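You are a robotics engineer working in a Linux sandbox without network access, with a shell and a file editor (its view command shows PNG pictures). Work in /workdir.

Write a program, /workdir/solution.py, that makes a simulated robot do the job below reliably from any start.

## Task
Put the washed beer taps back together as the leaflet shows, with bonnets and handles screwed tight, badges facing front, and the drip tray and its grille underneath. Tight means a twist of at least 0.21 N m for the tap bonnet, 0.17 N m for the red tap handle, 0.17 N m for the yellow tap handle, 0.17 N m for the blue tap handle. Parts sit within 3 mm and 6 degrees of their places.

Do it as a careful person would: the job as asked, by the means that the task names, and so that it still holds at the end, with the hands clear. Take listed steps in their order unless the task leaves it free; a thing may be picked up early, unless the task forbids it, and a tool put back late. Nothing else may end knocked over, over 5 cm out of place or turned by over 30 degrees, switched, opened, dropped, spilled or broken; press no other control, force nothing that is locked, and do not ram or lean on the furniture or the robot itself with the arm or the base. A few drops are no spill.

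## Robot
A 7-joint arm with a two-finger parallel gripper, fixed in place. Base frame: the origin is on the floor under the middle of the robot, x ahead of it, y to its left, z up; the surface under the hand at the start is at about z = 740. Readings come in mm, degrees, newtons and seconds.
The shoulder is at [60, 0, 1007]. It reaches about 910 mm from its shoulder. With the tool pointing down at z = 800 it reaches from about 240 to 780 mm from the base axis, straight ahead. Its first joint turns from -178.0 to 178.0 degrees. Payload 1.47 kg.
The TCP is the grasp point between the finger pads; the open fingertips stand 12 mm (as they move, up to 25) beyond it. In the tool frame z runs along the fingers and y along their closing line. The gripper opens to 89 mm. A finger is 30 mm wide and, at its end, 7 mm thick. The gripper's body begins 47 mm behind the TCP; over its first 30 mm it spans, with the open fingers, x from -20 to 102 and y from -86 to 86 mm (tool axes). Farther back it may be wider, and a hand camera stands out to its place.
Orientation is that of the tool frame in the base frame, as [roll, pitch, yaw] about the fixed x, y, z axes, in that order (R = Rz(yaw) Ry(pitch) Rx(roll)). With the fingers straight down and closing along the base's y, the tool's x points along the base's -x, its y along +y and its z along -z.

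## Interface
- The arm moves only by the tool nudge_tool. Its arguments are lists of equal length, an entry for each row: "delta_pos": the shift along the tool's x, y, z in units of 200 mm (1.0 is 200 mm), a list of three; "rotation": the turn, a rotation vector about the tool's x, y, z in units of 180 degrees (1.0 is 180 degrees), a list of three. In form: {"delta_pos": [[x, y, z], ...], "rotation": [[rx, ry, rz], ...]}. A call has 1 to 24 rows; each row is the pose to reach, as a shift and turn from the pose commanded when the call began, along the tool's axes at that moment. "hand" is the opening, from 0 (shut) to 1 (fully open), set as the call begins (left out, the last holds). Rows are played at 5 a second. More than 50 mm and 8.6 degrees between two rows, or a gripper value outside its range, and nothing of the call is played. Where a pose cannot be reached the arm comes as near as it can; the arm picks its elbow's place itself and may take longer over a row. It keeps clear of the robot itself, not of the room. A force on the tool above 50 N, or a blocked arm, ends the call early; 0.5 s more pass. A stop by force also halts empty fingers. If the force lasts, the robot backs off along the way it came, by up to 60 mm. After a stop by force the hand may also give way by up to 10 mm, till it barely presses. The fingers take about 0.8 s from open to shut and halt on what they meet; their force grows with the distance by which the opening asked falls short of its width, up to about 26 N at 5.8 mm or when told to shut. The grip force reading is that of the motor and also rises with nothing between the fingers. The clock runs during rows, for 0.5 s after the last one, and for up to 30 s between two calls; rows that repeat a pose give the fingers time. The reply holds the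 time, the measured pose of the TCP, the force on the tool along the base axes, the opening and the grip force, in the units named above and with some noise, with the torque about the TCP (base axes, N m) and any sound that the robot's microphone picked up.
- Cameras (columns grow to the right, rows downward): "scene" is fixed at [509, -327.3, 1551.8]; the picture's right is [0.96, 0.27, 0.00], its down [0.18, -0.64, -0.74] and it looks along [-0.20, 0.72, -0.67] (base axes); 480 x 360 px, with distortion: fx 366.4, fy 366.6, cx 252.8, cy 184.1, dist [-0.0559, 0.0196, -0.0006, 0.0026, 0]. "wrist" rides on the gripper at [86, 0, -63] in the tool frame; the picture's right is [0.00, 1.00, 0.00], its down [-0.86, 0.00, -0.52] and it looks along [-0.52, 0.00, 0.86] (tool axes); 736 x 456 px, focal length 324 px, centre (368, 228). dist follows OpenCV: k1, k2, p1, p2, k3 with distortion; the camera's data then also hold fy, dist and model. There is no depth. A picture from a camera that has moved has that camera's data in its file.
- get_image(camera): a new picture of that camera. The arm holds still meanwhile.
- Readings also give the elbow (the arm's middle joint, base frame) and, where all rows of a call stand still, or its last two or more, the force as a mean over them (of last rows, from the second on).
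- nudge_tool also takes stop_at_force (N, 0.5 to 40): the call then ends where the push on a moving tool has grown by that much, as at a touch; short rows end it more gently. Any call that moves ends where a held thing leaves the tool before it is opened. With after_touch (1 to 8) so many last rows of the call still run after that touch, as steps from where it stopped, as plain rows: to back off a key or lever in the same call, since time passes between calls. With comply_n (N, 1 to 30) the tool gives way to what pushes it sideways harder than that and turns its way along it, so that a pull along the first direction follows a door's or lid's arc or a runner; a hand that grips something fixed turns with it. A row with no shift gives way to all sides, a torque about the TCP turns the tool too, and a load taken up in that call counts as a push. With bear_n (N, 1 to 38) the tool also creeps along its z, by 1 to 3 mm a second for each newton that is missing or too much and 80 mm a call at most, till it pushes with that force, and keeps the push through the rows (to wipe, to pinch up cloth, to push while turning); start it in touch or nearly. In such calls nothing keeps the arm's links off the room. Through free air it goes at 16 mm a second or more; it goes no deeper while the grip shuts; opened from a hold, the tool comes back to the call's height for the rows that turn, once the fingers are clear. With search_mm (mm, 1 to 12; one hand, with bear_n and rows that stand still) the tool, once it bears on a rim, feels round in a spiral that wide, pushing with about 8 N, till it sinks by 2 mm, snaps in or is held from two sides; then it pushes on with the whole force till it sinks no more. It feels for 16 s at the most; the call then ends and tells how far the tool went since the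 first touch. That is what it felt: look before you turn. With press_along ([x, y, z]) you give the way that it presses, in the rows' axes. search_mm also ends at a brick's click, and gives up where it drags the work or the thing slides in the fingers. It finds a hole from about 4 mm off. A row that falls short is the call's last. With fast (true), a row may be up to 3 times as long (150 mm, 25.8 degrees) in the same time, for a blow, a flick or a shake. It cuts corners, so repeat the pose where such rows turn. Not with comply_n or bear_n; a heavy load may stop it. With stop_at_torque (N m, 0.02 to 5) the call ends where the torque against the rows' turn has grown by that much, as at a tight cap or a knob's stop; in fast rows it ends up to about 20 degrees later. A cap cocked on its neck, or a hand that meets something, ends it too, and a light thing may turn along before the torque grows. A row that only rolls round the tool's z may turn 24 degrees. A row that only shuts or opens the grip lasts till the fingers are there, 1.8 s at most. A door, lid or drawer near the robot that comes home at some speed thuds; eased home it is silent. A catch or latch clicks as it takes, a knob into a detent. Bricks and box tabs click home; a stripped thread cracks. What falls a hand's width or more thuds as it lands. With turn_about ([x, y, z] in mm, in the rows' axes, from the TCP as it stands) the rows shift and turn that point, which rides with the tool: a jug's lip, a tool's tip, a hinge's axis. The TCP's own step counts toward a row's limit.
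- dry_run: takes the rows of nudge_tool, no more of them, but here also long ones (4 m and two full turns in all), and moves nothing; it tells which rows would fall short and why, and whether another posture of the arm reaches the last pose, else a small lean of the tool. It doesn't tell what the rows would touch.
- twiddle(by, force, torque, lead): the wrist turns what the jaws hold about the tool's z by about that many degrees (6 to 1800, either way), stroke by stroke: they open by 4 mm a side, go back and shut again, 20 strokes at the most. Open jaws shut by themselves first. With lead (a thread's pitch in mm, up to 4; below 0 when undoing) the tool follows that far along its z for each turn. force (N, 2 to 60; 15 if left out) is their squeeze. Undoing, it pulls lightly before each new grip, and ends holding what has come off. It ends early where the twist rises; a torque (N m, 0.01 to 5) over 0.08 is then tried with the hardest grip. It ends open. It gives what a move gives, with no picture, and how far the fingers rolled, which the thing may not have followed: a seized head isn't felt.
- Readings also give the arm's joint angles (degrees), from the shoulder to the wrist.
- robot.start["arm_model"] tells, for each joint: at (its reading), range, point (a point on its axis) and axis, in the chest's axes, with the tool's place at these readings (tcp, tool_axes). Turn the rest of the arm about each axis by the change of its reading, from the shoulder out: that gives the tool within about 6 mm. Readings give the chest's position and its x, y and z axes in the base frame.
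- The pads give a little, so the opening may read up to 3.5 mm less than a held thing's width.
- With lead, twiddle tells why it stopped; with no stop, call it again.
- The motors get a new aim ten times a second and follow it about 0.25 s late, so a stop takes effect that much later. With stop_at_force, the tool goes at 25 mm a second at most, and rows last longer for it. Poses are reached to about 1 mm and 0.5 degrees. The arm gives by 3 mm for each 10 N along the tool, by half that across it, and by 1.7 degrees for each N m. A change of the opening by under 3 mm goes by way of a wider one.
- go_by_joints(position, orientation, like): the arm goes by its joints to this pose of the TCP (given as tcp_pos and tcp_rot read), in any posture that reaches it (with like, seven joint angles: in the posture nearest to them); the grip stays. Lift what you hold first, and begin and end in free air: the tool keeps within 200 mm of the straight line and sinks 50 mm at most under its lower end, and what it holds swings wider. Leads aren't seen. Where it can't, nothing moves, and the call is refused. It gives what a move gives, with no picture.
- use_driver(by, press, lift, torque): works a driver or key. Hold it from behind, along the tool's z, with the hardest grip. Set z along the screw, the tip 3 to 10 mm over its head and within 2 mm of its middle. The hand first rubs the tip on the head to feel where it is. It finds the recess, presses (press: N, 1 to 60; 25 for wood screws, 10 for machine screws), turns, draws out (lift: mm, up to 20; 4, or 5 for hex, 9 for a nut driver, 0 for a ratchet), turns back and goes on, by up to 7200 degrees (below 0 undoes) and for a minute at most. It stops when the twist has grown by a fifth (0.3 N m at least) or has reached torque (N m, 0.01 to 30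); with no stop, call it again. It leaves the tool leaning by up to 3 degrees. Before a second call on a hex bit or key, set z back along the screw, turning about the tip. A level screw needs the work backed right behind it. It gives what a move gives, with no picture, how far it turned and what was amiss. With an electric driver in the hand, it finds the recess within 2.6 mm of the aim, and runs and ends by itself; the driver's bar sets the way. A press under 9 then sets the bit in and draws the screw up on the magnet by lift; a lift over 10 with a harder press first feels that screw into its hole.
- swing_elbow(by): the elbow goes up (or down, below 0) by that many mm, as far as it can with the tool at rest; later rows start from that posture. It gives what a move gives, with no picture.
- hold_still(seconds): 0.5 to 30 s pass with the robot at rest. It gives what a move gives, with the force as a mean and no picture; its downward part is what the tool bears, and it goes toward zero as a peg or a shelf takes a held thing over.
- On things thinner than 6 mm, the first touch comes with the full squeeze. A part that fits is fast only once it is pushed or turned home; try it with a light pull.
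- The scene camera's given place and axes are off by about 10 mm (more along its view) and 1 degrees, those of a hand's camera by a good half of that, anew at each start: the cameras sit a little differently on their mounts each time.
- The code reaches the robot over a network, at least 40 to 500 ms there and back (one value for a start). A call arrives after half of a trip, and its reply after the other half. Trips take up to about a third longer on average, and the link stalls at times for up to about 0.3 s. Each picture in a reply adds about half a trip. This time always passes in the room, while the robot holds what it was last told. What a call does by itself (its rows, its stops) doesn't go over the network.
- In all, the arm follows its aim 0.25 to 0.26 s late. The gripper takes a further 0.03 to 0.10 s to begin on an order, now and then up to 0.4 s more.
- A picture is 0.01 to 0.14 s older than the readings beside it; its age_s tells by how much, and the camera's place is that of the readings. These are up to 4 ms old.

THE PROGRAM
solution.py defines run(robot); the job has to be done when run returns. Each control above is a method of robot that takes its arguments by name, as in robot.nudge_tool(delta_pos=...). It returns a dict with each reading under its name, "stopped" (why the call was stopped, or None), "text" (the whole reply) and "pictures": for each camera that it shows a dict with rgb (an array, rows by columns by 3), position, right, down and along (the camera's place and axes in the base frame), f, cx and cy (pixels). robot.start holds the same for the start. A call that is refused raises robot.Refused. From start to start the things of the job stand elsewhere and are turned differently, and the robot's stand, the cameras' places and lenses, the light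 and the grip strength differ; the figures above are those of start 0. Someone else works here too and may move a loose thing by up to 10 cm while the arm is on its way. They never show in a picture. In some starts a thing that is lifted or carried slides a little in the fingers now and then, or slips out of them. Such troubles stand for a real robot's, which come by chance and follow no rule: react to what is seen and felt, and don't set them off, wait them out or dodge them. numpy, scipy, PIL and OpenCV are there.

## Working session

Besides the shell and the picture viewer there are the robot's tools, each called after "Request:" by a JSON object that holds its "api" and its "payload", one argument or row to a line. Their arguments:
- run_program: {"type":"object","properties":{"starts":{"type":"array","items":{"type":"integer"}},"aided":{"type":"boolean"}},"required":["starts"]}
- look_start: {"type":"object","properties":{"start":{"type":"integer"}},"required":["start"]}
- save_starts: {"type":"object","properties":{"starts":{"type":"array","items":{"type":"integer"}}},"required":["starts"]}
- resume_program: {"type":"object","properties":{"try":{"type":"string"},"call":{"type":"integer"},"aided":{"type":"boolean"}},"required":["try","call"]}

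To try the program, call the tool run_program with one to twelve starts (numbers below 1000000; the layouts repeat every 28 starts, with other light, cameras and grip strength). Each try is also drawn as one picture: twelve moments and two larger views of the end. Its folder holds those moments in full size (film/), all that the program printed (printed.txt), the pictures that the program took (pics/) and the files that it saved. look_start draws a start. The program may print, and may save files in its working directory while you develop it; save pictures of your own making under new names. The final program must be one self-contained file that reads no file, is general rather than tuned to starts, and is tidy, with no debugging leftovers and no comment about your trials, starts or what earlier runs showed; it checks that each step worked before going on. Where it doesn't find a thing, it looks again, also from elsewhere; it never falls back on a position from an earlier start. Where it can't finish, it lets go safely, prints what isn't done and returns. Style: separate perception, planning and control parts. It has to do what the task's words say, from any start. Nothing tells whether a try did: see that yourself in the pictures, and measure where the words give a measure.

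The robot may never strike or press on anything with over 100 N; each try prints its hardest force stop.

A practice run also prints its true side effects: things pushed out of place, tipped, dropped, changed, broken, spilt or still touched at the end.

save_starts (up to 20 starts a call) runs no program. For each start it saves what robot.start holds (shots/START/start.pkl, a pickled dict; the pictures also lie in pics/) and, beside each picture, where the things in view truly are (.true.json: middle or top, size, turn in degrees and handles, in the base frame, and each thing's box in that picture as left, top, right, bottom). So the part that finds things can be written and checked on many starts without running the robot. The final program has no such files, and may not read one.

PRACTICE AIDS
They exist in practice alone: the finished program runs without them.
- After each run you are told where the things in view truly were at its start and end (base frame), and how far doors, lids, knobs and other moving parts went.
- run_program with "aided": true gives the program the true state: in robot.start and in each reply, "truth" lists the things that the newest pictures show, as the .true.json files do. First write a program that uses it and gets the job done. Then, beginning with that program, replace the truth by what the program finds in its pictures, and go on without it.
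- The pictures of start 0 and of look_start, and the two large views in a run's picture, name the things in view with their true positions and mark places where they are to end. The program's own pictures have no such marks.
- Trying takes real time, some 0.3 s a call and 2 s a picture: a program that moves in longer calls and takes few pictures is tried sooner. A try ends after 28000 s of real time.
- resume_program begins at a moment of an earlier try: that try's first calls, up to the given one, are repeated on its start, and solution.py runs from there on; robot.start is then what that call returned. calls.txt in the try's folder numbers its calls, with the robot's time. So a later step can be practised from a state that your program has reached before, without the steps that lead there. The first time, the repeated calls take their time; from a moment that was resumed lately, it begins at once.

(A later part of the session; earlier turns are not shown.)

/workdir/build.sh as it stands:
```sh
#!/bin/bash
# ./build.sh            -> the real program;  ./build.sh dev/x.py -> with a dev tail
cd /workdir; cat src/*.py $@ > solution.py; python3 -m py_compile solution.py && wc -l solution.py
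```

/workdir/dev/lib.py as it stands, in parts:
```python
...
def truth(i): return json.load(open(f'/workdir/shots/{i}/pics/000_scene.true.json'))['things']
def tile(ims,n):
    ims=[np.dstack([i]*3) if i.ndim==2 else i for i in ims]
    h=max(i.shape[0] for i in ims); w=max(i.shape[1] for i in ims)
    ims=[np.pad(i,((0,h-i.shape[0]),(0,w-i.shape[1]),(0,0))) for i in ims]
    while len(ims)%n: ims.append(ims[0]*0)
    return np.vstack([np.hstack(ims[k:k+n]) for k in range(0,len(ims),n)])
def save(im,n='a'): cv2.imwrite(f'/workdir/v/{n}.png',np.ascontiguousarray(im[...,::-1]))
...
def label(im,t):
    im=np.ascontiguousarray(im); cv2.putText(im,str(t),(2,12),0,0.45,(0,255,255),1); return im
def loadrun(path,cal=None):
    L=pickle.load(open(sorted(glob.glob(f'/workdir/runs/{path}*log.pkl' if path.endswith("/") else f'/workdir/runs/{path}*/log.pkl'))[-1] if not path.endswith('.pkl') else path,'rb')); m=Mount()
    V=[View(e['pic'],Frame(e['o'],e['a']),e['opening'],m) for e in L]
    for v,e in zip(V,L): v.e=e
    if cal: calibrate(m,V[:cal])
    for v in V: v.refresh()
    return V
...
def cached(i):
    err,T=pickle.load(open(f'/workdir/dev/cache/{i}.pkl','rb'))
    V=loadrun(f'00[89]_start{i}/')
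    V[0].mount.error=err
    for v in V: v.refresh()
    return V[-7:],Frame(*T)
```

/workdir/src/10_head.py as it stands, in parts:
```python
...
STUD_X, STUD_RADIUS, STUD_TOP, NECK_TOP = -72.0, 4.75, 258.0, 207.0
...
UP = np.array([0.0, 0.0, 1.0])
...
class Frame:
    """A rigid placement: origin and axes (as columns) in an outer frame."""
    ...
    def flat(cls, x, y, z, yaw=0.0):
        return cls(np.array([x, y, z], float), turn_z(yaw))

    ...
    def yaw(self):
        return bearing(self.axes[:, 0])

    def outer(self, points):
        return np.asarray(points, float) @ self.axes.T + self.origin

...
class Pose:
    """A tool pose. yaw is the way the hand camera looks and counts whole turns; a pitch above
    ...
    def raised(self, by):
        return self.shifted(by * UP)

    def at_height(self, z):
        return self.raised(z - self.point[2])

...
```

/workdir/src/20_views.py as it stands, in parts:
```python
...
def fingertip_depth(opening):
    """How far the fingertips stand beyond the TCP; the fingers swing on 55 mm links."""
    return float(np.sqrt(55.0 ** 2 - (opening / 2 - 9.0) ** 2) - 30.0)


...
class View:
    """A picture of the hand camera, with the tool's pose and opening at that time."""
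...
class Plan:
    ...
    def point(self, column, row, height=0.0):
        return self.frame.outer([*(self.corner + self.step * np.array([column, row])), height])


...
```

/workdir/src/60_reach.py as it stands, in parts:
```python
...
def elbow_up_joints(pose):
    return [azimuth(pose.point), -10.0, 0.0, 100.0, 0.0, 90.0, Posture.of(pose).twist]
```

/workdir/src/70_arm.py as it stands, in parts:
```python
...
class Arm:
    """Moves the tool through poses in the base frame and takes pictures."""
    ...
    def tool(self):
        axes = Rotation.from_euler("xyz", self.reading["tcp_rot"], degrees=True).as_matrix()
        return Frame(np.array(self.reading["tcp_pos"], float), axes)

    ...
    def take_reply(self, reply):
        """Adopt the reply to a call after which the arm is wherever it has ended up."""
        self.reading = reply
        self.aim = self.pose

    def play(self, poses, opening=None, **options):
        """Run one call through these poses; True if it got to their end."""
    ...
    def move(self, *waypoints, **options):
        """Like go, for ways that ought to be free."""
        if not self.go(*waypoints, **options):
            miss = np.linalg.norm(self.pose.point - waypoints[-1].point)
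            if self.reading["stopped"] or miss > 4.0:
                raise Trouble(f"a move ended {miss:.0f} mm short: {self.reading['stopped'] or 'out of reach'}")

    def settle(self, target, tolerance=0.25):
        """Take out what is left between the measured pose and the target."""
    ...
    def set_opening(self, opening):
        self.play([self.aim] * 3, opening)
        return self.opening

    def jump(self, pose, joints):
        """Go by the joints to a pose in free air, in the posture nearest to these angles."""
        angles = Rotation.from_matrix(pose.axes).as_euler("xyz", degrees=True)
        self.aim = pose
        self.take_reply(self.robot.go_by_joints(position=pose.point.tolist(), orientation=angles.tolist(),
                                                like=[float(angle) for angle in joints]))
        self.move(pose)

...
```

View /workdir/start0/pics/000_scene.png

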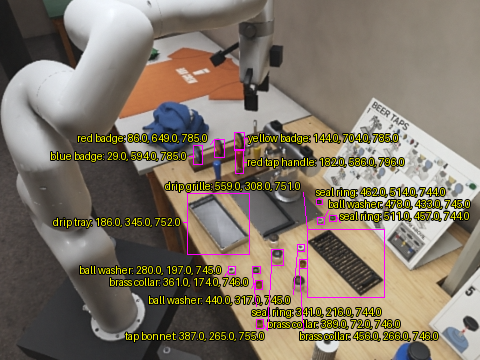

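```bash
cd /workdir && cat > dev/t11.py <<'E'
exec(open('/workdir/dev/lib.py').read())
V,T=cached(4)
save(tile([v.rgb for v in V[:6]],2))
print(json.dumps(truth(4))[:3000])
E
python3 dev/t11.py; ls runs/009_start0 runs/009_start0/* | head -50
```

```text
[{"name": "ball washer", "centre": [586.0, 25.0, 745.0], "size": [19.0, 18.0, 10.0], "yaw": -134.0, "tilt": 0, "foot_top_z": [740.0, 750.0], "box": [228, 193, 235, 200]}, {"name": "seal ring", "centre": [483.0, -241.0, 744.0], "size": [19.0, 18.0, 8.0], "yaw": -79.0, "tilt": 0, "foot_top_z": [740.0, 748.0], "box": [311, 161, 317, 167]}, {"name": "brass collar", "centre": [393.0, -87.0, 746.0], "size": [19.0, 18.0, 12.0], "yaw": -58.0, "tilt": 0, "foot_top_z": [740.0, 752.0], "box": [307, 200, 314, 207]}, {"name": "red badge", "centre": [484.0, 431.0, 785.0], "size": [58.0, 12.0, 78.0], "yaw": -85.0, "tilt": 0, "foot_top_z": [746.0, 824.0], "box": [128, 288, 152, 317]}, {"name": "ball washer", "centre": [620.0, -247.0, 745.0], "size": [19.0, 18.0, 10.0], "yaw": 50.0, "tilt": 0, "foot_top_z": [740.0, 750.0], "box": [276, 144, 283, 150]}, {"name": "seal ring", "centre": [307.0, -71.0, 744.0], "size": [19.0, 18.0, 8.0], "yaw": 168.0, "tilt": 0, "foot_top_z": [740.0, 748.0], "box": [331, 217, 339, 224]}, {"name": "brass collar", "centre": [466.0, -5.0, 746.0], "size": [19.0, 18.0, 12.0], "yaw": -122.0, "tilt": 0, "foot_top_z": [740.0, 752.0], "box": [269, 204, 276, 212]}, {"name": "yellow badge", "centre": [564.0, 438.0, 785.0], "size": [58.0, 12.0, 78.0], "yaw": -85.0, "tilt": 0, "foot_top_z": [746.0, 824.0], "box": [102, 271, 126, 299]}, {"name": "ball washer", "centre": [413.0, -134.0, 745.0], "size": [19.0, 18.0, 10.0], "yaw": 43.0, "tilt": 0, "foot_top_z": [740.0, 750.0], "box": [311, 188, 318, 195]}, {"name": "seal ring",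 "centre": [419.0, -20.0, 744.0], "size": [19.0, 18.0, 8.0], "yaw": 40.0, "tilt": 0, "foot_top_z": [740.0, 748.0], "box": [285, 210, 293, 217]}, {"name": "brass collar", "centre": [435.0, -223.0, 746.0], "size": [19.0, 18.0, 12.0], "yaw": -151.0, "tilt": 0, "foot_top_z": [740.0, 752.0], "box": [321, 169, 327, 176]}, {"name": "blue badge", "centre": [405.0, 425.0, 785.0], "size": [58.0, 12.0, 78.0], "yaw": -85.0, "tilt": 0, "foot_top_z": [746.0, 824.0], "box": [156, 307, 180, 336]}, {"name": "drip tray", "centre": [383.0, 160.0, 752.0], "size": [216.0, 90.0, 24.0], "yaw": -88.0, "tilt": 0, "foot_top_z": [740.0, 764.0], "box": [215, 223, 297, 301]}, {"name": "drip grille", "centre": [652.0, -103.0, 751.0], "size": [207.0, 81.0, 22.0], "yaw": -90.0, "tilt": 0, "foot_top_z": [740.0, 762.0], "box": [211, 145, 274, 188]}, {"name": "tap bonnet", "centre": [546.0, -23.0, 755.0], "size": [30.0, 30.0, 30.0], "yaw": 55.0, "tilt": 0, "foot_top_z": [740.0, 769.0], "box": [248, 183, 259, 198]}, {"name": "red tap handle", "centre": [410.0, 344.0, 796.0], "size": [25.0, 25.0, 84.0], "yaw": 147.0, "tilt": 0, "foot_top_z": [754.0, 838.0], "box": [187, 277, 201, 308]}]
runs/009_start0/calls.txt
runs/009_start0/film.png
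runs/009_start0/log.pkl
runs/009_start0/printed.txt
runs/009_start0/solution.py

runs/009_start0:
calls.txt
film
film.png
log.pkl
pics
printed.txt
solution.py

runs/009_start0/film:
00_0s.png
01_12s.png
02_12s.png
03_19s.png
04_27s.png
05_27s.png
06_35s.png
07_35s.png
08_44s.png
09_49s.png
10_49s.png
11_54s.png

runs/009_start0/pics:
000_scene.json
000_scene.png
000_wrist.json
000_wrist.png
003_wrist.json
003_wrist.png
006_wrist.json
006_wrist.png
009_wrist.json
009_wrist.png
012_wrist.json
012_wrist.png
014_wrist.json
014_wrist.png
017_wrist.json
017_wrist.png
019_wrist.json
019_wrist.png
022_wrist.json
022_wrist.png
```

View /workdir/v/a.png

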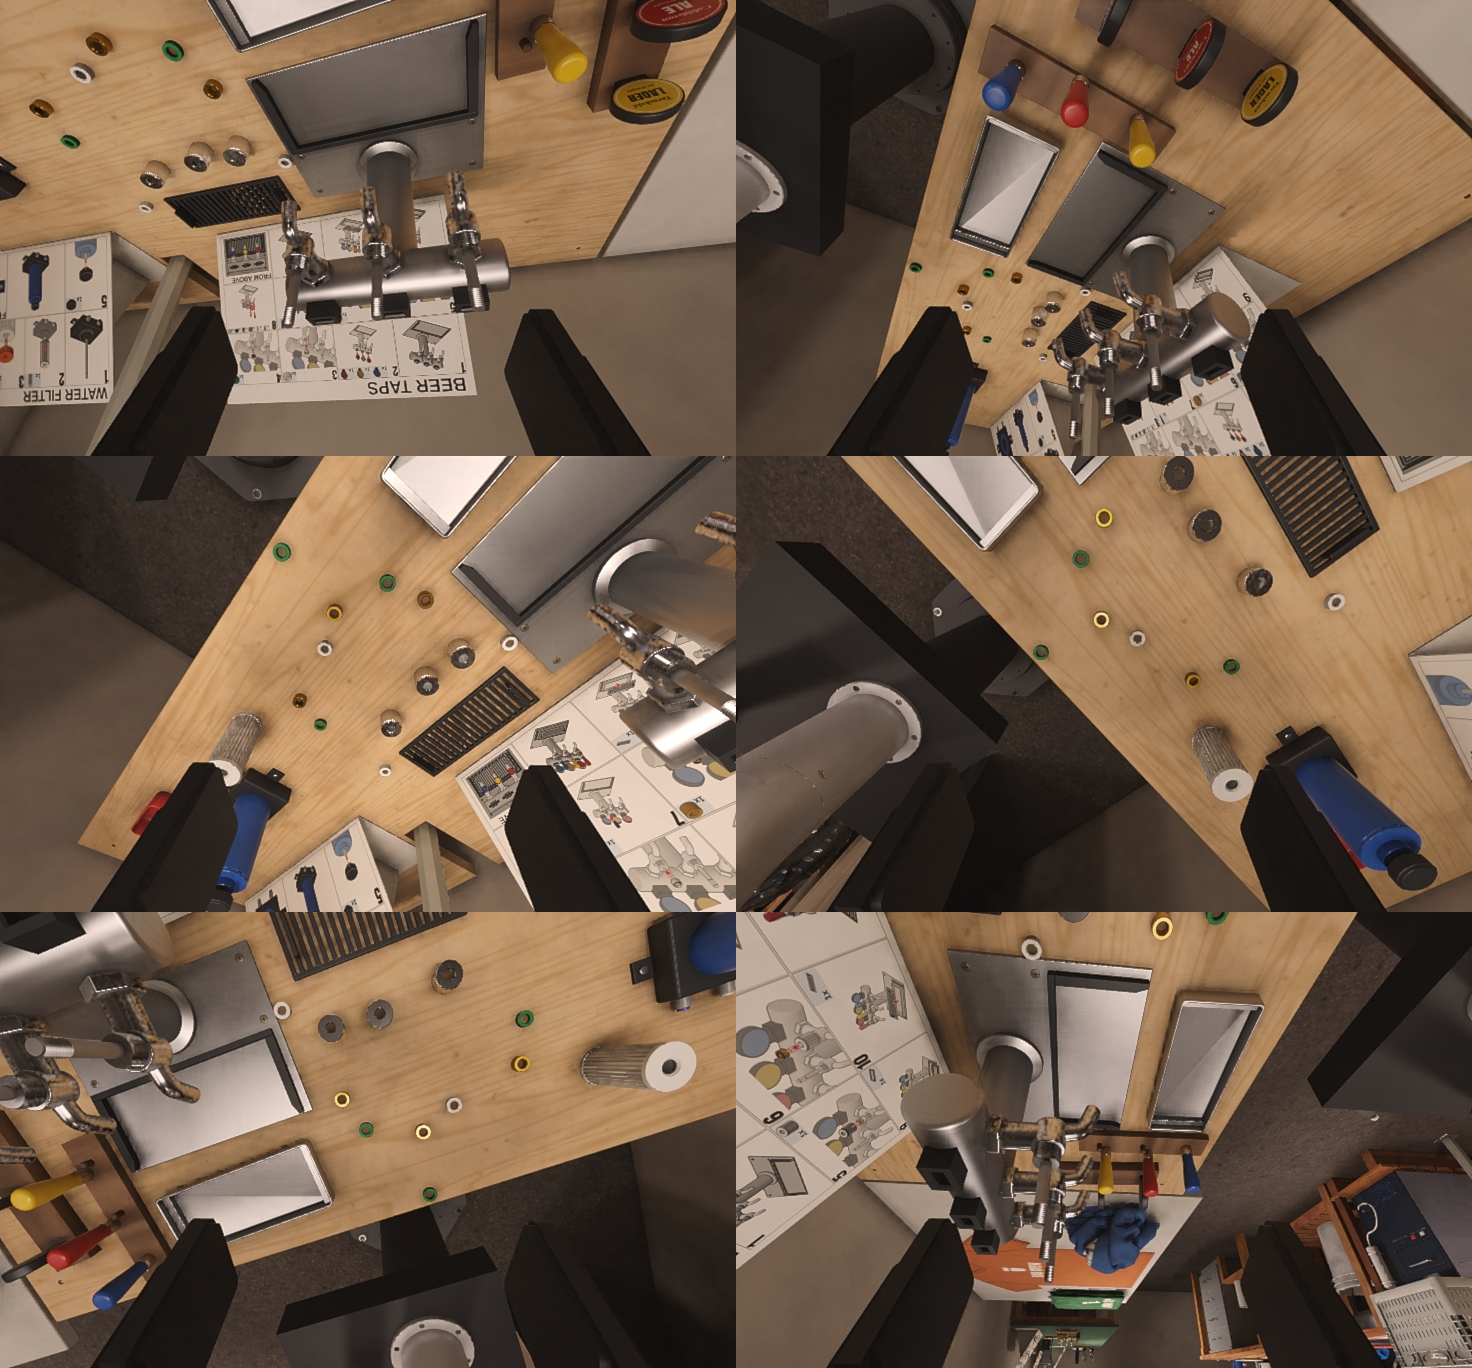

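```bash
cd /workdir && cat > dev/common.py <<'E'
import pickle
LOG=[]
np.set_printoptions(precision=2,suppress=True,linewidth=200)
def logged(arm):
    get=arm.robot.get_image
    def look(tag=None):
        r=get(camera='wrist'); p=r['pictures']['wrist']
        LOG.append(dict(pic=p,o=arm.tool.origin,a=arm.tool.axes,opening=arm.opening,q=arm.reading['joint angles'],truth=r.get('truth'),tag=tag))
        arm.truth=r.get('truth')
        return View(p,arm.tool,arm.opening,arm.mount)
    arm.look=look
def dump(): pickle.dump(LOG,open('log.pkl','wb'))
def st(arm,tag=''):
    r=arm.reading
    print(tag,'p',arm.pose.point.round(1),'yaw %.0f'%arm.pose.yaw,'F',r['force'],'T',r['ft_torque'],'w',r['opening'],r['grasp_force'],r['stopped'] or '', r.get('sound') or '')
def tr(arm,near,rad=40):
    for t in (arm.truth or []):
        if np.linalg.norm(np.array(t['centre'][:2])-near[:2])<rad: print('   ',t['name'],t['centre'],t['size'],'yaw',t['yaw'],'tilt',t['tilt'],t['foot_top_z'])
E
cat > dev/x1.py <<'E'
def run(robot):
    try: go(robot)
    finally: dump()
def go(robot):
    arm=Arm(robot); logged(arm)
    T=Frame.flat(625.15,164.8,740,0)
    pose=Pose(np.array([400,0,1130.]),-90); arm.jump(pose,elbow_up_joints(pose))
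    stud=T.outer((STUD_X,-76,0))
    def pick(xy,w,tip,yaw=-90):
        g=Pose(np.array([xy[0],xy[1],740+tip+fingertip_depth(w)]),yaw)
        arm.move(arm.aim.at_height(1080),g.at_height(1080),g.raised(40),opening=w+16)
        arm.settle(g.raised(40)); arm.look('hover')
        arm.go(g,stop_at_force=5); st(arm,'down'); arm.settle(g); st(arm,'settled')
        arm.set_opening(0); st(arm,'shut')
        arm.move(arm.aim.at_height(1080)); st(arm,'up'); arm.look('held')
    def put(w,tip,yaw=-90):
        d=fingertip_depth(w)
        g=Pose(stud+UP*(STUD_TOP+6+tip+d),yaw)
        arm.move(g.at_height(1080),g); arm.settle(g); st(arm,'over'); arm.look('over'); tr(arm,stud)
        ok=arm.go(g.raised(-75),stop_at_force=4,step=10); st(arm,'lowered'); print('   foot height',arm.pose.point[2]-d-tip-740)
        arm.look('in'); tr(arm,stud)
    def release(w):
        arm.set_opening(w+10); arm.move(arm.aim.raised(70)); arm.look('after'); tr(arm,stud)
    pick((413,-134),18,1.5); put(18,1.5); release(18)
    pick((419,-20),18,1.5); put(18,1.5); release(18)
    pick((546,-23),30,12,-90); put(30,12)
    print(arm.reading.keys())
E
./build.sh dev/common.py dev/x1.py
```

```text
702 solution.py
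```

Request:
{"api": "run_program", "payload": {
  "starts": [4],
  "aided": true
}}

```text
start 4: the program crashed; ended at 64 s after 47 calls; force stops 1, the hardest at 50 N; side effects: none; picture: runs/010_start4/film.png
truly, at the start (base frame, mm): ball washer middle [586.0, 25.0, 745.0], turned -134.0 degrees; seal ring middle [483.0, -241.0, 744.0], turned -79.0 degrees; brass collar middle [393.0, -87.0, 746.0], turned -58.0 degrees; red badge middle [484.0, 431.0, 785.0], turned -85.0 degrees; ball washer middle [620.0, -247.0, 745.0], turned 50.0 degrees; seal ring middle [307.0, -71.0, 744.0], turned 168.0 degrees; brass collar middle [466.0, -5.0, 746.0], turned -122.0 degrees; yellow badge middle [564.0, 438.0, 785.0], turned -85.0 degrees; ball washer middle [413.0, -134.0, 745.0], turned 43.0 degrees; seal ring middle [419.0, -20.0, 744.0], turned 40.0 degrees; brass collar middle [435.0, -223.0, 746.0], turned -151.0 degrees; blue badge middle [405.0, 425.0, 785.0], turned -85.0 degrees; drip tray middle [383.0, 160.0, 752.0], turned -88.0 degrees; drip grille middle [652.0, -103.0, 751.0], turned -90.0 degrees; tap bonnet middle [546.0, -23.0, 755.0], turned 55.0 degrees; red tap handle middle [410.0, 344.0, 796.0], turned 147.0 degrees
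truly, at the end (base frame, mm): ball washer middle [586.0, 25.0, 745.0], turned -134.0 degrees; seal ring middle [483.0, -241.0, 744.0], turned -79.0 degrees; brass collar middle [393.0, -87.0, 746.0], turned -58.0 degrees; red badge middle [484.0, 431.0, 785.0], turned -85.0 degrees; ball washer middle [620.0, -247.0, 745.0], turned 50.0 degrees; seal ring middle [307.0, -71.0, 744.0], turned 168.0 degrees; brass collar middle [466.0, -5.0, 746.0], turned -122.0 degrees; yellow badge middle [564.0, 438.0, 785.0], turned -85.0 degrees; ball washer middle [553.0, 90.0, 955.0], turned 40.0 degrees; seal ring middle [335.0, -5.0, 744.0], turned 40.0 degrees; brass collar middle [435.0, -223.0, 746.0], turned -151.0 degrees; blue badge middle [405.0, 425.0, 785.0], turned -85.0 degrees; drip tray middle [383.0, 160.0, 752.0], turned -88.0 degrees; drip grille middle [652.0, -103.0, 751.0], turned -90.0 degrees; tap bonnet middle [546.0, -23.0, 755.0], turned 55.0 degrees; red tap handle middle [410.0, 344.0, 796.0], turned 147.0 degrees
her [553.0, 89.0, 1009.0] [19.0, 18.0, 10.0] yaw 43.0 tilt 0 [1004.0, 1014.0]
lowered p [552.4  89.5 977.2] yaw -90 F [0.2, -0.2, 1.2] T [-0.02, -0.04, 0.04] w 18.5 27.5 stopped in row 7: the force on the tool changed by as much as was asked; the commanded pose now lies on the row's line, as far along as the tool got 
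   foot height 210.70000000000005
    ball washer [552.0, 89.0, 955.0] [19.0, 18.0, 10.0] yaw 43.0 tilt 0 [950.0, 960.0]
    ball washer [552.0, 89.0, 955.0] [19.0, 18.0, 10.0] yaw 43.0 tilt 0 [950.0, 960.0]
down p [418.4 -19.4 765.7] yaw -90 F [-0.3, -0.7, -0.1] T [0.0, 0.0, -0.01] w 33.9 0.0  
settled p [419.8 -19.8 767.2] yaw -90 F [-0.1, 0.1, -0.6] T [-0.02, -0.02, -0.01] w 33.9 0.2  
shut p [419.7 -19.8 767.2] yaw -90 F [0.2, -1.2, 0.1] T [-0.01, -0.01, 0.01] w 0.0 23.2  
up p [ 418.8  -20.7 1081. ] yaw -90 F [-1.2, 1.0, -0.2] T [0.01, -0.01, 0.01] w 0.0 22.3  
over p [ 553.4   89.1 1030.9] yaw -90 F [-0.1, -0.3, -0.4] T [0.02, 0.0, -0.01] w 0.0 22.5  
    ball washer [552.0, 89.0, 955.0] [19.0, 18.0, 10.0] yaw 43.0 tilt 0 [950.0, 960.0]
lowered p [ 553.6   88.9 1023.3] yaw -90 F [-0.5, 0.4, 0.8] T [0.0, 0.0, -0.01] w 0.0 22.6 stopped in row 2: the force on the tool changed by as much as was asked; the commanded pose now lies on the row's line, as far along as the tool got 
   foot height 256.79999999999995
    ball washer [552.0, 89.0, 955.0] [19.0, 18.0, 10.0] yaw 43.0 tilt 0 [950.0, 960.0]
    ball washer [552.0, 89.0, 955.0] [19.0, 18.0, 10.0] yaw 43.0 tilt 0 [950.0, 960.0]
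Traceback (most recent call last):
  File "solution.py", line 677, in run
    try: go(robot)
         ~~^^^^^^^
  File "solution.py", line 701, in go
    pick((546,-23),30,12,-90); put(30,12)
    ~~~~^^^^^^^^^^^^^^^^^^^^^
  File "solution.py", line 686, in pick
    arm.move(arm.aim.at_height(1080),g.at_height(1080),g.raised(40),opening=w+16)
    ~~~~~~~~^^^^^^^^^^^^^^^^^^^^^^^^^^^^^^^^^^^^^^^^^^^^^^^^^^^^^^^^^^^^^^^^^^^^^
  File "solution.py", line 630, in move
    raise Trouble(f"a move ended {miss:.0f} mm short: {self.reading['stopped'] or 'out of reach'}")
<run_path>.Trouble: a move ended 35 mm short: stopped in row 14: the force on the tool passed its limit at 50 N (the readings are from after the stop); the commanded pose is now the measured one
```

```bash
cd /workdir && head -20 runs/010_start4/printed.txt | cut -c1-200; cat >> dev/lib.py <<'E'
def showlog(path,idx=None,crop=None,n=3,s=1.0,name='a'):
    V=loadrun(path)
    ims=[]
    for k,v in enumerate(V):
        if idx is not None and k not in idx: continue
        im=v.rgb if crop is None else v.rgb[crop[1]:crop[3],crop[0]:crop[2]]
        im=cv2.resize(im,None,fx=s,fy=s,interpolation=cv2.INTER_CUBIC if s>1 else cv2.INTER_AREA)
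        ims.append(label(im,f"{k} {v.e.get('tag')}"))
    save(tile(ims,n),name); return V
E
python3 -c "
exec(open('/workdir/dev/lib.py').read())
showlog('010_start4/',[0,1,2,3,4,5],(218,120,518,420),3,1.5)"
```

```text
down p [ 413.6 -135.5  767.1] yaw -90 F [0.0, -0.2, -0.2] T [-0.01, 0.01, -0.02] w 34.2 0.0  
settled p [ 412.2 -133.8  767.1] yaw -90 F [-0.4, 0.5, 0.6] T [0.0, -0.01, -0.01] w 34.2 0.0  
shut p [ 412.3 -133.9  767.1] yaw -90 F [-0.5, -0.2, -0.5] T [-0.02, 0.0, 0.02] w 18.5 28.2  
up p [ 410.2 -135.8 1079.9] yaw -90 F [0.3, 0.6, -0.2] T [0.01, 0.01, 0.01] w 18.5 27.8  
over p [ 552.9   89.1 1030.9] yaw -90 F [-0.2, -0.4, -0.8] T [-0.01, 0.01, -0.01] w 18.5 27.7  
    ball washer [553.0, 89.0, 1009.0] [19.0, 18.0, 10.0] yaw 43.0 tilt 0 [1004.0, 1014.0]
lowered p [552.4  89.5 977.2] yaw -90 F [0.2, -0.2, 1.2] T [-0.02, -0.04, 0.04] w 18.5 27.5 stopped in row 7: the force on the tool changed by as much as was asked; the commanded pose now lies on the 
   foot height 210.70000000000005
    ball washer [552.0, 89.0, 955.0] [19.0, 18.0, 10.0] yaw 43.0 tilt 0 [950.0, 960.0]
    ball washer [552.0, 89.0, 955.0] [19.0, 18.0, 10.0] yaw 43.0 tilt 0 [950.0, 960.0]
down p [418.4 -19.4 765.7] yaw -90 F [-0.3, -0.7, -0.1] T [0.0, 0.0, -0.01] w 33.9 0.0  
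settled p [419.8 -19.8 767.2] yaw -90 F [-0.1, 0.1, -0.6] T [-0.02, -0.02, -0.01] w 33.9 0.2  
shut p [419.7 -19.8 767.2] yaw -90 F [0.2, -1.2, 0.1] T [-0.01, -0.01, 0.01] w 0.0 23.2  
up p [ 418.8  -20.7 1081. ] yaw -90 F [-1.2, 1.0, -0.2] T [0.01, -0.01, 0.01] w 0.0 22.3  
over p [ 553.4   89.1 1030.9] yaw -90 F [-0.1, -0.3, -0.4] T [0.02, 0.0, -0.01] w 0.0 22.5  
    ball washer [552.0, 89.0, 955.0] [19.0, 18.0, 10.0] yaw 43.0 tilt 0 [950.0, 960.0]
lowered p [ 553.6   88.9 1023.3] yaw -90 F [-0.5, 0.4, 0.8] T [0.0, 0.0, -0.01] w 0.0 22.6 stopped in row 2: the force on the tool changed by as much as was asked; the commanded pose now lies on the r
   foot height 256.79999999999995
    ball washer [552.0, 89.0, 955.0] [19.0, 18.0, 10.0] yaw 43.0 tilt 0 [950.0, 960.0]
    ball washer [552.0, 89.0, 955.0] [19.0, 18.0, 10.0] yaw 43.0 tilt 0 [950.0, 960.0]
```

View /workdir/v/a.png

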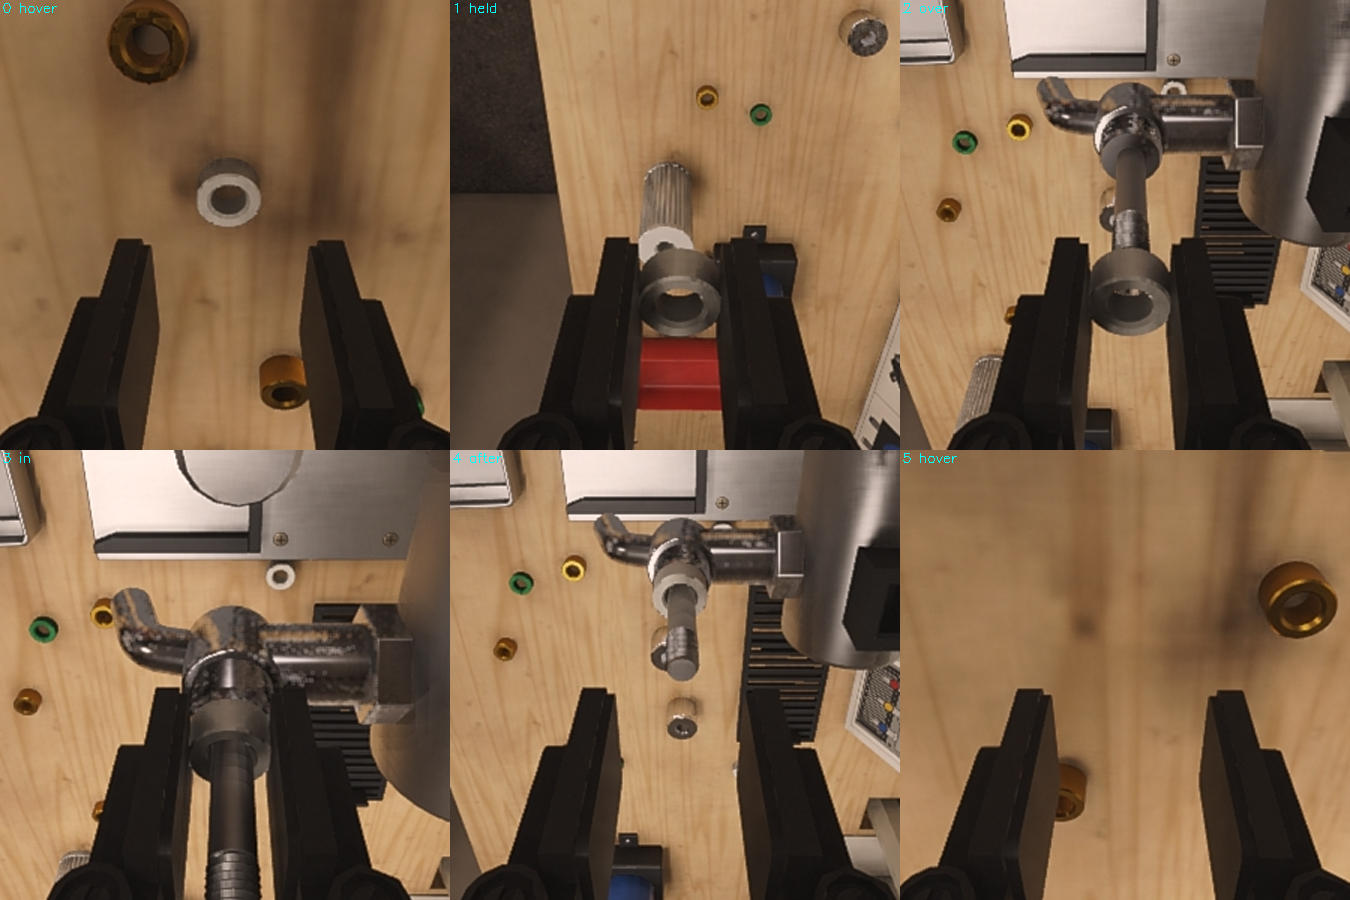

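```bash
cd /workdir
cat > dev/x1.py <<'E'
def run(robot):
    try: go(robot)
    finally: dump()
def go(robot):
    arm=Arm(robot); logged(arm)
    T=Frame.flat(625.15,164.8,740,0)
    pose=Pose(np.array([400,0,1130.]),-90); arm.jump(pose,elbow_up_joints(pose))
    stud=T.outer((STUD_X,-76,0))
    def pick(xy,w,tip,yaw=-90,name=None,safe=1080):
        g=Pose(np.array([xy[0],xy[1],740+tip+fingertip_depth(w)]),yaw)
        arm.move(arm.aim.at_height(safe),g.at_height(safe),g.raised(100),opening=w+16); arm.look('hover')
        c=min((t for t in arm.truth if t['name']==name),key=lambda t:np.hypot(t['centre'][0]-xy[0],t['centre'][1]-xy[1]))['centre']
        g.point[:2]=c[:2]
        arm.move(g.raised(30)); arm.settle(g.raised(30))
        arm.go(g,stop_at_force=5); arm.settle(g)
        arm.set_opening(0); st(arm,'shut')
        arm.move(arm.aim.at_height(safe)); arm.look('held')
    def put(w,tip,yaw=-90,safe=1080):
        d=fingertip_depth(w)
        g=Pose(stud+UP*(STUD_TOP+6+tip+d),yaw)
        arm.move(g.at_height(safe),g); arm.settle(g); arm.look('over'); tr(arm,stud)
        ok=arm.go(g.raised(-75),stop_at_force=4,step=10); st(arm,'lowered'); print('   foot height',arm.pose.point[2]-d-tip-740)
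        arm.look('in'); tr(arm,stud)
    def release(w):
        arm.set_opening(w+10); arm.move(arm.aim.raised(70)); arm.look('after'); tr(arm,stud)
    pick((413,-134),18,1.5,name='ball washer'); put(18,1.5); release(18)
    pick((483,-241),18,1.5,name='seal ring'); put(18,1.5); release(18)
    pick((546,-23),30,12,-160,name='tap bonnet'); put(30,12)
    for k in range(3):
        r=robot.twiddle(by=720,force=15,torque=0.3,lead=2.0); arm.take_reply(r); print(r['text']); arm.look('tw'); tr(arm,stud)
        if k==0: print(r.keys())
        if 'twist' in r['text']: break
E
./build.sh dev/common.py dev/x1.py
```

```text
707 solution.py
```

Request:
{"api": "run_program", "payload": {
  "starts": [4],
  "aided": true
}}

```text
start 4: the program ran to its end; ended at 170 s after 72 calls; force stops 0; side effects: none; picture: runs/011_start4/film.png
truly, at the start (base frame, mm): ball washer middle [586.0, 25.0, 745.0], turned -134.0 degrees; seal ring middle [483.0, -241.0, 744.0], turned -79.0 degrees; brass collar middle [393.0, -87.0, 746.0], turned -58.0 degrees; red badge middle [484.0, 431.0, 785.0], turned -85.0 degrees; ball washer middle [620.0, -247.0, 745.0], turned 50.0 degrees; seal ring middle [307.0, -71.0, 744.0], turned 168.0 degrees; brass collar middle [466.0, -5.0, 746.0], turned -122.0 degrees; yellow badge middle [564.0, 438.0, 785.0], turned -85.0 degrees; ball washer middle [413.0, -134.0, 745.0], turned 43.0 degrees; seal ring middle [419.0, -20.0, 744.0], turned 40.0 degrees; brass collar middle [435.0, -223.0, 746.0], turned -151.0 degrees; blue badge middle [405.0, 425.0, 785.0], turned -85.0 degrees; drip tray middle [383.0, 160.0, 752.0], turned -88.0 degrees; drip grille middle [652.0, -103.0, 751.0], turned -90.0 degrees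; tap bonnet middle [546.0, -23.0, 755.0], turned 55.0 degrees; red tap handle middle [410.0, 344.0, 796.0], turned 147.0 degrees
truly, at the end (base frame, mm): ball washer middle [586.0, 25.0, 745.0], turned -134.0 degrees; seal ring middle [523.0, -183.0, 744.0], turned -89.0 degrees; brass collar middle [393.0, -87.0, 746.0], turned -58.0 degrees; red badge middle [484.0, 431.0, 785.0], turned -85.0 degrees; ball washer middle [620.0, -247.0, 745.0], turned 50.0 degrees; seal ring middle [307.0, -71.0, 744.0], turned 168.0 degrees; brass collar middle [466.0, -5.0, 746.0], turned -122.0 degrees; yellow badge middle [564.0, 438.0, 785.0], turned -85.0 degrees; seal ring middle [419.0, -20.0, 744.0], turned 40.0 degrees; brass collar middle [435.0, -223.0, 746.0], turned -151.0 degrees; blue badge middle [405.0, 425.0, 785.0], turned -85.0 degrees; drip tray middle [383.0, 160.0, 752.0], turned -88.0 degrees; drip grille middle [652.0, -103.0, 751.0], turned -90.0 degrees; tap bonnet middle [553.0, 89.0, 956.0], turned 126.0 degrees; red tap handle middle [410.0, 344.0, 796.0], turned 147.0 degrees; tap bonnet middle [542.0, -80.0, 755.0], turned 93.0 degrees
he tool changed by as much as was asked; the commanded pose now lies on the row's line, as far along as the tool got 
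   foot height 256.79999999999995
    ball washer [553.0, 89.0, 955.0] [19.0, 18.0, 10.0] yaw 43.0 tilt 0 [950.0, 960.0]
    ball washer [553.0, 89.0, 955.0] [19.0, 18.0, 10.0] yaw 43.0 tilt 0 [950.0, 960.0]
shut p [545.2 -22.9 776.6] yaw -160 F [0.0, 1.2, -0.2] T [0.01, -0.01, 0.0] w 29.4 28.1  
    ball washer [553.0, 89.0, 955.0] [19.0, 18.0, 10.0] yaw 43.0 tilt 0 [950.0, 960.0]
    tap bonnet [554.0, 89.0, 1020.0] [30.0, 30.0, 30.0] yaw 125.0 tilt 1 [1005.0, 1035.0]
lowered p [553.   88.5 981.6] yaw -90 F [0.0, -0.5, 0.5] T [-0.01, 0.0, 0.0] w 29.4 27.9 stopped in row 8: the force on the tool changed by as much as was asked; the commanded pose now lies on the row's line, as far along as the tool got 
   foot height 204.9282522686534
    ball washer [553.0, 89.0, 955.0] [19.0, 18.0, 10.0] yaw 43.0 tilt 0 [950.0, 960.0]
    tap bonnet [553.0, 89.0, 961.0] [30.0, 30.0, 30.0] yaw 126.0 tilt 0 [946.0, 975.0]
time_s: 133.4
tcp_pos: [552.7, 88.8, 978.4]
tcp_rot: [179.8, 0.5, -90.2]
force: [0.2, 0.0, -0.3]
mean force: [0.41, 0.11, -0.16]
ft_torque: [-0.01, -0.01, -0.01]
opening: 44.9
grasp_force: 0.1
joint angles: [10.5, 5.6, -0.6, 108.3, 0.7, 66.2, 99.9]
elbow: [138.3, 13.2, 1293.0]
chest position: [-0.0, -0.1, 1007.0]
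chest axes: [[1.0, 0.0, 0.0], [0.0, 1.0, 0.0], [0.0, 0.0, 1.0]]
fingers rolled: 720.0
strokes: 5
    ball washer [553.0, 89.0, 955.0] [19.0, 18.0, 10.0] yaw 43.0 tilt 0 [950.0, 960.0]
    tap bonnet [553.0, 89.0, 958.0] [30.0, 30.0, 30.0] yaw 127.0 tilt 0 [943.0, 972.0]
dict_keys(['stopped', 'text', 'time_s', 'tcp_pos', 'tcp_rot', 'force', 'mean force', 'ft_torque', 'opening', 'grasp_force', 'joint angles', 'elbow', 'chest position', 'chest axes', 'fingers rolled', 'strokes', 'truth', 'pictures'])
time_s: 169.3
tcp_pos: [552.8, 89.1, 976.9]
tcp_rot: [180.0, 0.7, -42.2]
force: [-0.5, 0.5, -0.4]
mean force: [0.08, 0.01, 0.06]
ft_torque: [0.0, -0.04, -0.03]
opening: 44.9
grasp_force: 0.0
joint angles: [8.2, 5.9, 1.9, 108.2, 0.4, 66.4, 52.1]
elbow: [143.2, 13.6, 1291.4]
chest position: [-0.0, -0.1, 1007.0]
chest axes: [[1.0, 0.0, 0.0], [0.0, 1.0, 0.0], [0.0, 0.0, 1.0]]
fingers rolled: 360.0
strokes: 4
stopped: the twist at the wrist rose to the torque asked for
    ball washer [553.0, 89.0, 955.0] [19.0, 18.0, 10.0] yaw 43.0 tilt 0 [950.0, 960.0]
    tap bonnet [553.0, 89.0, 956.0] [30.0, 30.0, 30.0] yaw 126.0 tilt 0 [941.0, 971.0]
```

```bash
cd /workdir && grep -n "shut\|foot" runs/011_start4/printed.txt | cut -c1-150; python3 -c "
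exec(open('/workdir/dev/lib.py').read())
V=showlog('011_start4/',[5,6,11,12,13,14],(168,60,568,420),3,1.0)
for v in V[4:8]: print(v.e['tag'],v.tool.origin,[t['centre'] for t in v.e['truth'] if t['name']=='seal ring'])
"; head -40 runs/011_start4/calls.txt | cut -c1-140 | tail -22
```

```text
1:shut p [ 413.1 -134.3  766. ] yaw -90 F [0.3, -0.2, 0.9] T [0.02, -0.01, -0.03] w 18.7 27.6  
4:   foot height 209.5
7:shut p [ 482.6 -241.3  766.7] yaw -90 F [-0.7, 0.1, 0.3] T [0.01, -0.01, -0.02] w 0.0 23.1  
10:   foot height 256.79999999999995
13:shut p [545.2 -22.9 776.6] yaw -160 F [0.0, 1.2, -0.2] T [0.01, -0.01, 0.0] w 29.4 28.1  
17:   foot height 204.9282522686534
after [ 552.7   88.5 1045.3] [[483.0, -241.0, 744.0], [307.0, -71.0, 744.0], [419.0, -20.0, 744.0]]
hover [ 483.4 -240.6  866.2] [[483.0, -241.0, 744.0], [307.0, -71.0, 744.0], [419.0, -20.0, 744.0]]
held [ 483.7 -241.8 1078.4] [[523.0, -183.0, 744.0], [307.0, -71.0, 744.0], [419.0, -20.0, 744.0]]
over [ 552.6   88.1 1029.9] [[523.0, -183.0, 744.0], [307.0, -71.0, 744.0], [419.0, -20.0, 744.0]]
19 27.1 s nudge_tool
20 27.3 s get_image
21 30.6 s nudge_tool
22 30.7 s get_image
23 32.2 s nudge_tool
24 33.4 s nudge_tool
25 33.5 s get_image
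26 38.0 s nudge_tool
27 38.1 s get_image
28 39.5 s nudge_tool
29 40.5 s nudge_tool
30 41.5 s nudge_tool
31 42.5 s nudge_tool
32 44.6 s nudge_tool
33 45.6 s nudge_tool
34 46.6 s nudge_tool
35 47.6 s nudge_tool
36 49.3 s nudge_tool
37 51.9 s nudge_tool
38 52.0 s get_image
39 55.3 s nudge_tool
40 56.3 s nudge_tool
```

View /workdir/v/a.png

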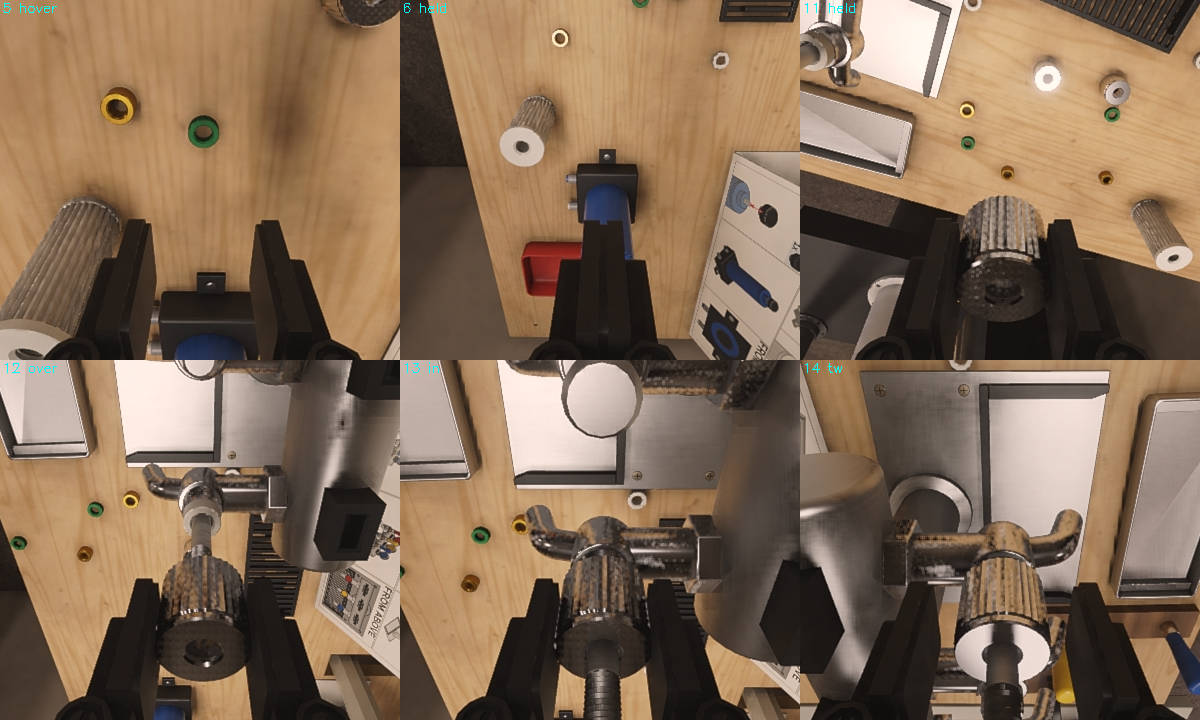

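```bash
cd /workdir
cat > dev/x1.py <<'E'
def run(robot):
    try: go(robot)
    finally: dump()
def go(robot):
    arm=Arm(robot); logged(arm)
    T=Frame.flat(625.15,164.8,740,0)
    pose=Pose(np.array([400,0,1130.]),-90); arm.jump(pose,elbow_up_joints(pose))
    stud=T.outer((STUD_X,-76,0))
    def pick(xy,w,tip,yaw=-90,name=None,safe=1080,up=25):
        g=Pose(np.array([xy[0],xy[1],740+tip+fingertip_depth(w)]),yaw)
        arm.move(arm.aim.at_height(safe),g.at_height(safe),g.raised(up),opening=w+16)
        for k in range(3):
            arm.look('hover')
            c=min((t for t in arm.truth if t['name']==name),key=lambda t:np.hypot(t['centre'][0]-xy[0],t['centre'][1]-xy[1]))['centre']
            d=np.linalg.norm(g.point[:2]-c[:2]); g.point[:2]=c[:2]
            if d<2: break
            print('moved',d)
            arm.move(arm.aim.raised(60),g.raised(up+60),g.raised(up))
        arm.settle(g.raised(up))
        arm.go(g,stop_at_force=5); arm.settle(g)
        arm.set_opening(0); st(arm,'shut')
        arm.move(arm.aim.at_height(safe)); arm.look('held')
    def put(w,tip,yaw=-90,safe=1080):
        d=fingertip_depth(w)
        g=Pose(stud+UP*(STUD_TOP+6+tip+d),yaw)
        arm.move(g.at_height(safe),g); arm.settle(g); arm.look('over')
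        ok=arm.go(g.raised(-75),stop_at_force=4,step=10); print('   foot height',arm.pose.point[2]-d-tip-740)
        arm.look('in'); tr(arm,stud)
    def release(w):
        arm.set_opening(w+10); arm.move(arm.aim.raised(70)); arm.look('after'); tr(arm,stud)
    def screw(w,name):
        for k in range(16):
            a=arm.aim
            ok=arm.go(replace(a,yaw=-230).raised(-0.55),stop_at_torque=0.1,rest=2)
            st(arm,f'stroke {k}'); arm.look('s'); print('    ',[(t['centre'],t['yaw'],t['tilt']) for t in arm.truth if t['name']==name and t['centre'][2]>900])
            if not ok: break
            arm.set_opening(w+8); arm.move(replace(arm.aim,yaw=-90)); arm.set_opening(0)
        for k in range(14):
            arm.play([replace(arm.aim,yaw=arm.aim.yaw-4)]*3); r=arm.reading
            print('  yaw %.1f'%arm.pose.yaw,r['ft_torque'],r['mean force'] if 'mean force' in r else '',r['text'].splitlines()[-1][:100] if 'sound' in r['text'] else '')
            if abs(r['ft_torque'][2])>0.45: break
        arm.look('s'); print('    ',[(t['centre'],t['yaw'],t['tilt']) for t in arm.truth if t['name']==name and t['centre'][2]>900])
    pick((413,-134),18,1.5,name='ball washer'); put(18,1.5); release(18)
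    pick((483,-241),18,1.5,name='seal ring'); put(18,1.5); release(18)
    pick((546,-23),30,12,-160,name='tap bonnet',up=30); put(30,12); screw(30,'tap bonnet'); release(30)
    pick((393,-87),18,1.5,name='brass collar'); put(18,1.5); release(18)
    pick((410,344),24,14+62,name='red tap handle',safe=1150,up=32,yaw=-90); put(24,62,safe=1150); screw(24,'red tap handle'); release(24)
E
./build.sh dev/common.py dev/x1.py
```

```text
722 solution.py
```

Request:
{"api": "run_program", "payload": {
  "starts": [4],
  "aided": true
}}

```text
start 4: the program crashed; ended at 23 s after 15 calls; force stops 0; side effects: none; picture: runs/012_start4/film.png
truly, at the start (base frame, mm): ball washer middle [586.0, 25.0, 745.0], turned -134.0 degrees; seal ring middle [483.0, -241.0, 744.0], turned -79.0 degrees; brass collar middle [393.0, -87.0, 746.0], turned -58.0 degrees; red badge middle [484.0, 431.0, 785.0], turned -85.0 degrees; ball washer middle [620.0, -247.0, 745.0], turned 50.0 degrees; seal ring middle [307.0, -71.0, 744.0], turned 168.0 degrees; brass collar middle [466.0, -5.0, 746.0], turned -122.0 degrees; yellow badge middle [564.0, 438.0, 785.0], turned -85.0 degrees; ball washer middle [413.0, -134.0, 745.0], turned 43.0 degrees; seal ring middle [419.0, -20.0, 744.0], turned 40.0 degrees; brass collar middle [435.0, -223.0, 746.0], turned -151.0 degrees; blue badge middle [405.0, 425.0, 785.0], turned -85.0 degrees; drip tray middle [383.0, 160.0, 752.0], turned -88.0 degrees; drip grille middle [652.0, -103.0, 751.0], turned -90.0 degrees; tap bonnet middle [546.0, -23.0, 755.0], turned 55.0 degrees; red tap handle middle [410.0, 344.0, 796.0], turned 147.0 degrees
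truly, at the end (base frame, mm): ball washer middle [586.0, 25.0, 745.0], turned -134.0 degrees; seal ring middle [483.0, -241.0, 744.0], turned -79.0 degrees; brass collar middle [393.0, -87.0, 746.0], turned -58.0 degrees; red badge middle [484.0, 431.0, 785.0], turned -85.0 degrees; ball washer middle [620.0, -247.0, 745.0], turned 50.0 degrees; seal ring middle [307.0, -71.0, 744.0], turned 168.0 degrees; brass collar middle [466.0, -5.0, 746.0], turned -122.0 degrees; yellow badge middle [564.0, 438.0, 785.0], turned -85.0 degrees; ball washer middle [488.0, -11.0, 745.0], turned 99.0 degrees; seal ring middle [419.0, -20.0, 744.0], turned 40.0 degrees; brass collar middle [435.0, -223.0, 746.0], turned -151.0 degrees; blue badge middle [405.0, 425.0, 785.0], turned -85.0 degrees; drip tray middle [383.0, 160.0, 752.0], turned -88.0 degrees; drip grille middle [652.0, -103.0, 751.0], turned -90.0 degrees; tap bonnet middle [546.0, -23.0, 755.0], turned 55.0 degrees; red tap handle middle [410.0, 344.0, 796.0], turned 147.0 degrees
shut p [ 413.1 -134.8  767.1] yaw -90 F [-0.5, -0.2, -0.3] T [-0.02, 0.0, 0.02] w 18.5 28.2  
Traceback (most recent call last):
  File "solution.py", line 677, in run
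    try: go(robot)
         ~~^^^^^^^
  File "solution.py", line 718, in go
    pick((413,-134),18,1.5,name='ball washer'); put(18,1.5); release(18)
                                                ~~~^^^^^^^^
  File "solution.py", line 701, in put
    arm.move(g.at_height(safe),g); arm.settle(g); arm.look('over')
    ~~~~~~~~^^^^^^^^^^^^^^^^^^^^^
  File "solution.py", line 630, in move
    raise Trouble(f"a move ended {miss:.0f} mm short: {self.reading['stopped'] or 'out of reach'}")
<run_path>.Trouble: a move ended 46 mm short: stopped in row 10: the held thing left the tool; the commanded pose is now the measured one
```

```bash
cd /workdir && cut -c1-170 runs/012_start4/printed.txt
```

```text
shut p [ 413.1 -134.8  767.1] yaw -90 F [-0.5, -0.2, -0.3] T [-0.02, 0.0, 0.02] w 18.5 28.2  
Traceback (most recent call last):
  File "solution.py", line 677, in run
    try: go(robot)
         ~~^^^^^^^
  File "solution.py", line 718, in go
    pick((413,-134),18,1.5,name='ball washer'); put(18,1.5); release(18)
                                                ~~~^^^^^^^^
  File "solution.py", line 701, in put
    arm.move(g.at_height(safe),g); arm.settle(g); arm.look('over')
    ~~~~~~~~^^^^^^^^^^^^^^^^^^^^^
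  File "solution.py", line 630, in move
    raise Trouble(f"a move ended {miss:.0f} mm short: {self.reading['stopped'] or 'out of reach'}")
<run_path>.Trouble: a move ended 46 mm short: stopped in row 10: the held thing left the tool; the commanded pose is now the measured one
```

```bash
cd /workdir
python3 - <<'E'
s=open('/workdir/dev/x1.py').read()
s=s[:s.index("    pick((413,-134)")]+'''    def do(xy,w,tip,name,ptip=None,safe=1080,**k):
        for _ in range(3):
            try:
                pick(xy,w,tip,name=name,safe=safe,**k); put(w,ptip or tip,safe=safe); return
            except Trouble as e:
                print(e); xy=arm.pose.point[:2].copy(); arm.move(arm.aim.at_height(safe))
    do((413,-134),18,1.5,'ball washer'); release(18)
    do((483,-241),18,1.5,'seal ring'); release(18)
    do((546,-23),30,12,'tap bonnet',yaw=-160,up=30); screw(30,'tap bonnet'); release(30)
    do((393,-87),18,1.5,'brass collar'); release(18)
    do((410,344),24,14+62,'red tap handle',62,safe=1150,up=32); screw(24,'red tap handle'); release(24)
'''
open('/workdir/dev/x1.py','w').write(s)
E
./build.sh dev/common.py dev/x1.py
```

```text
728 solution.py
```

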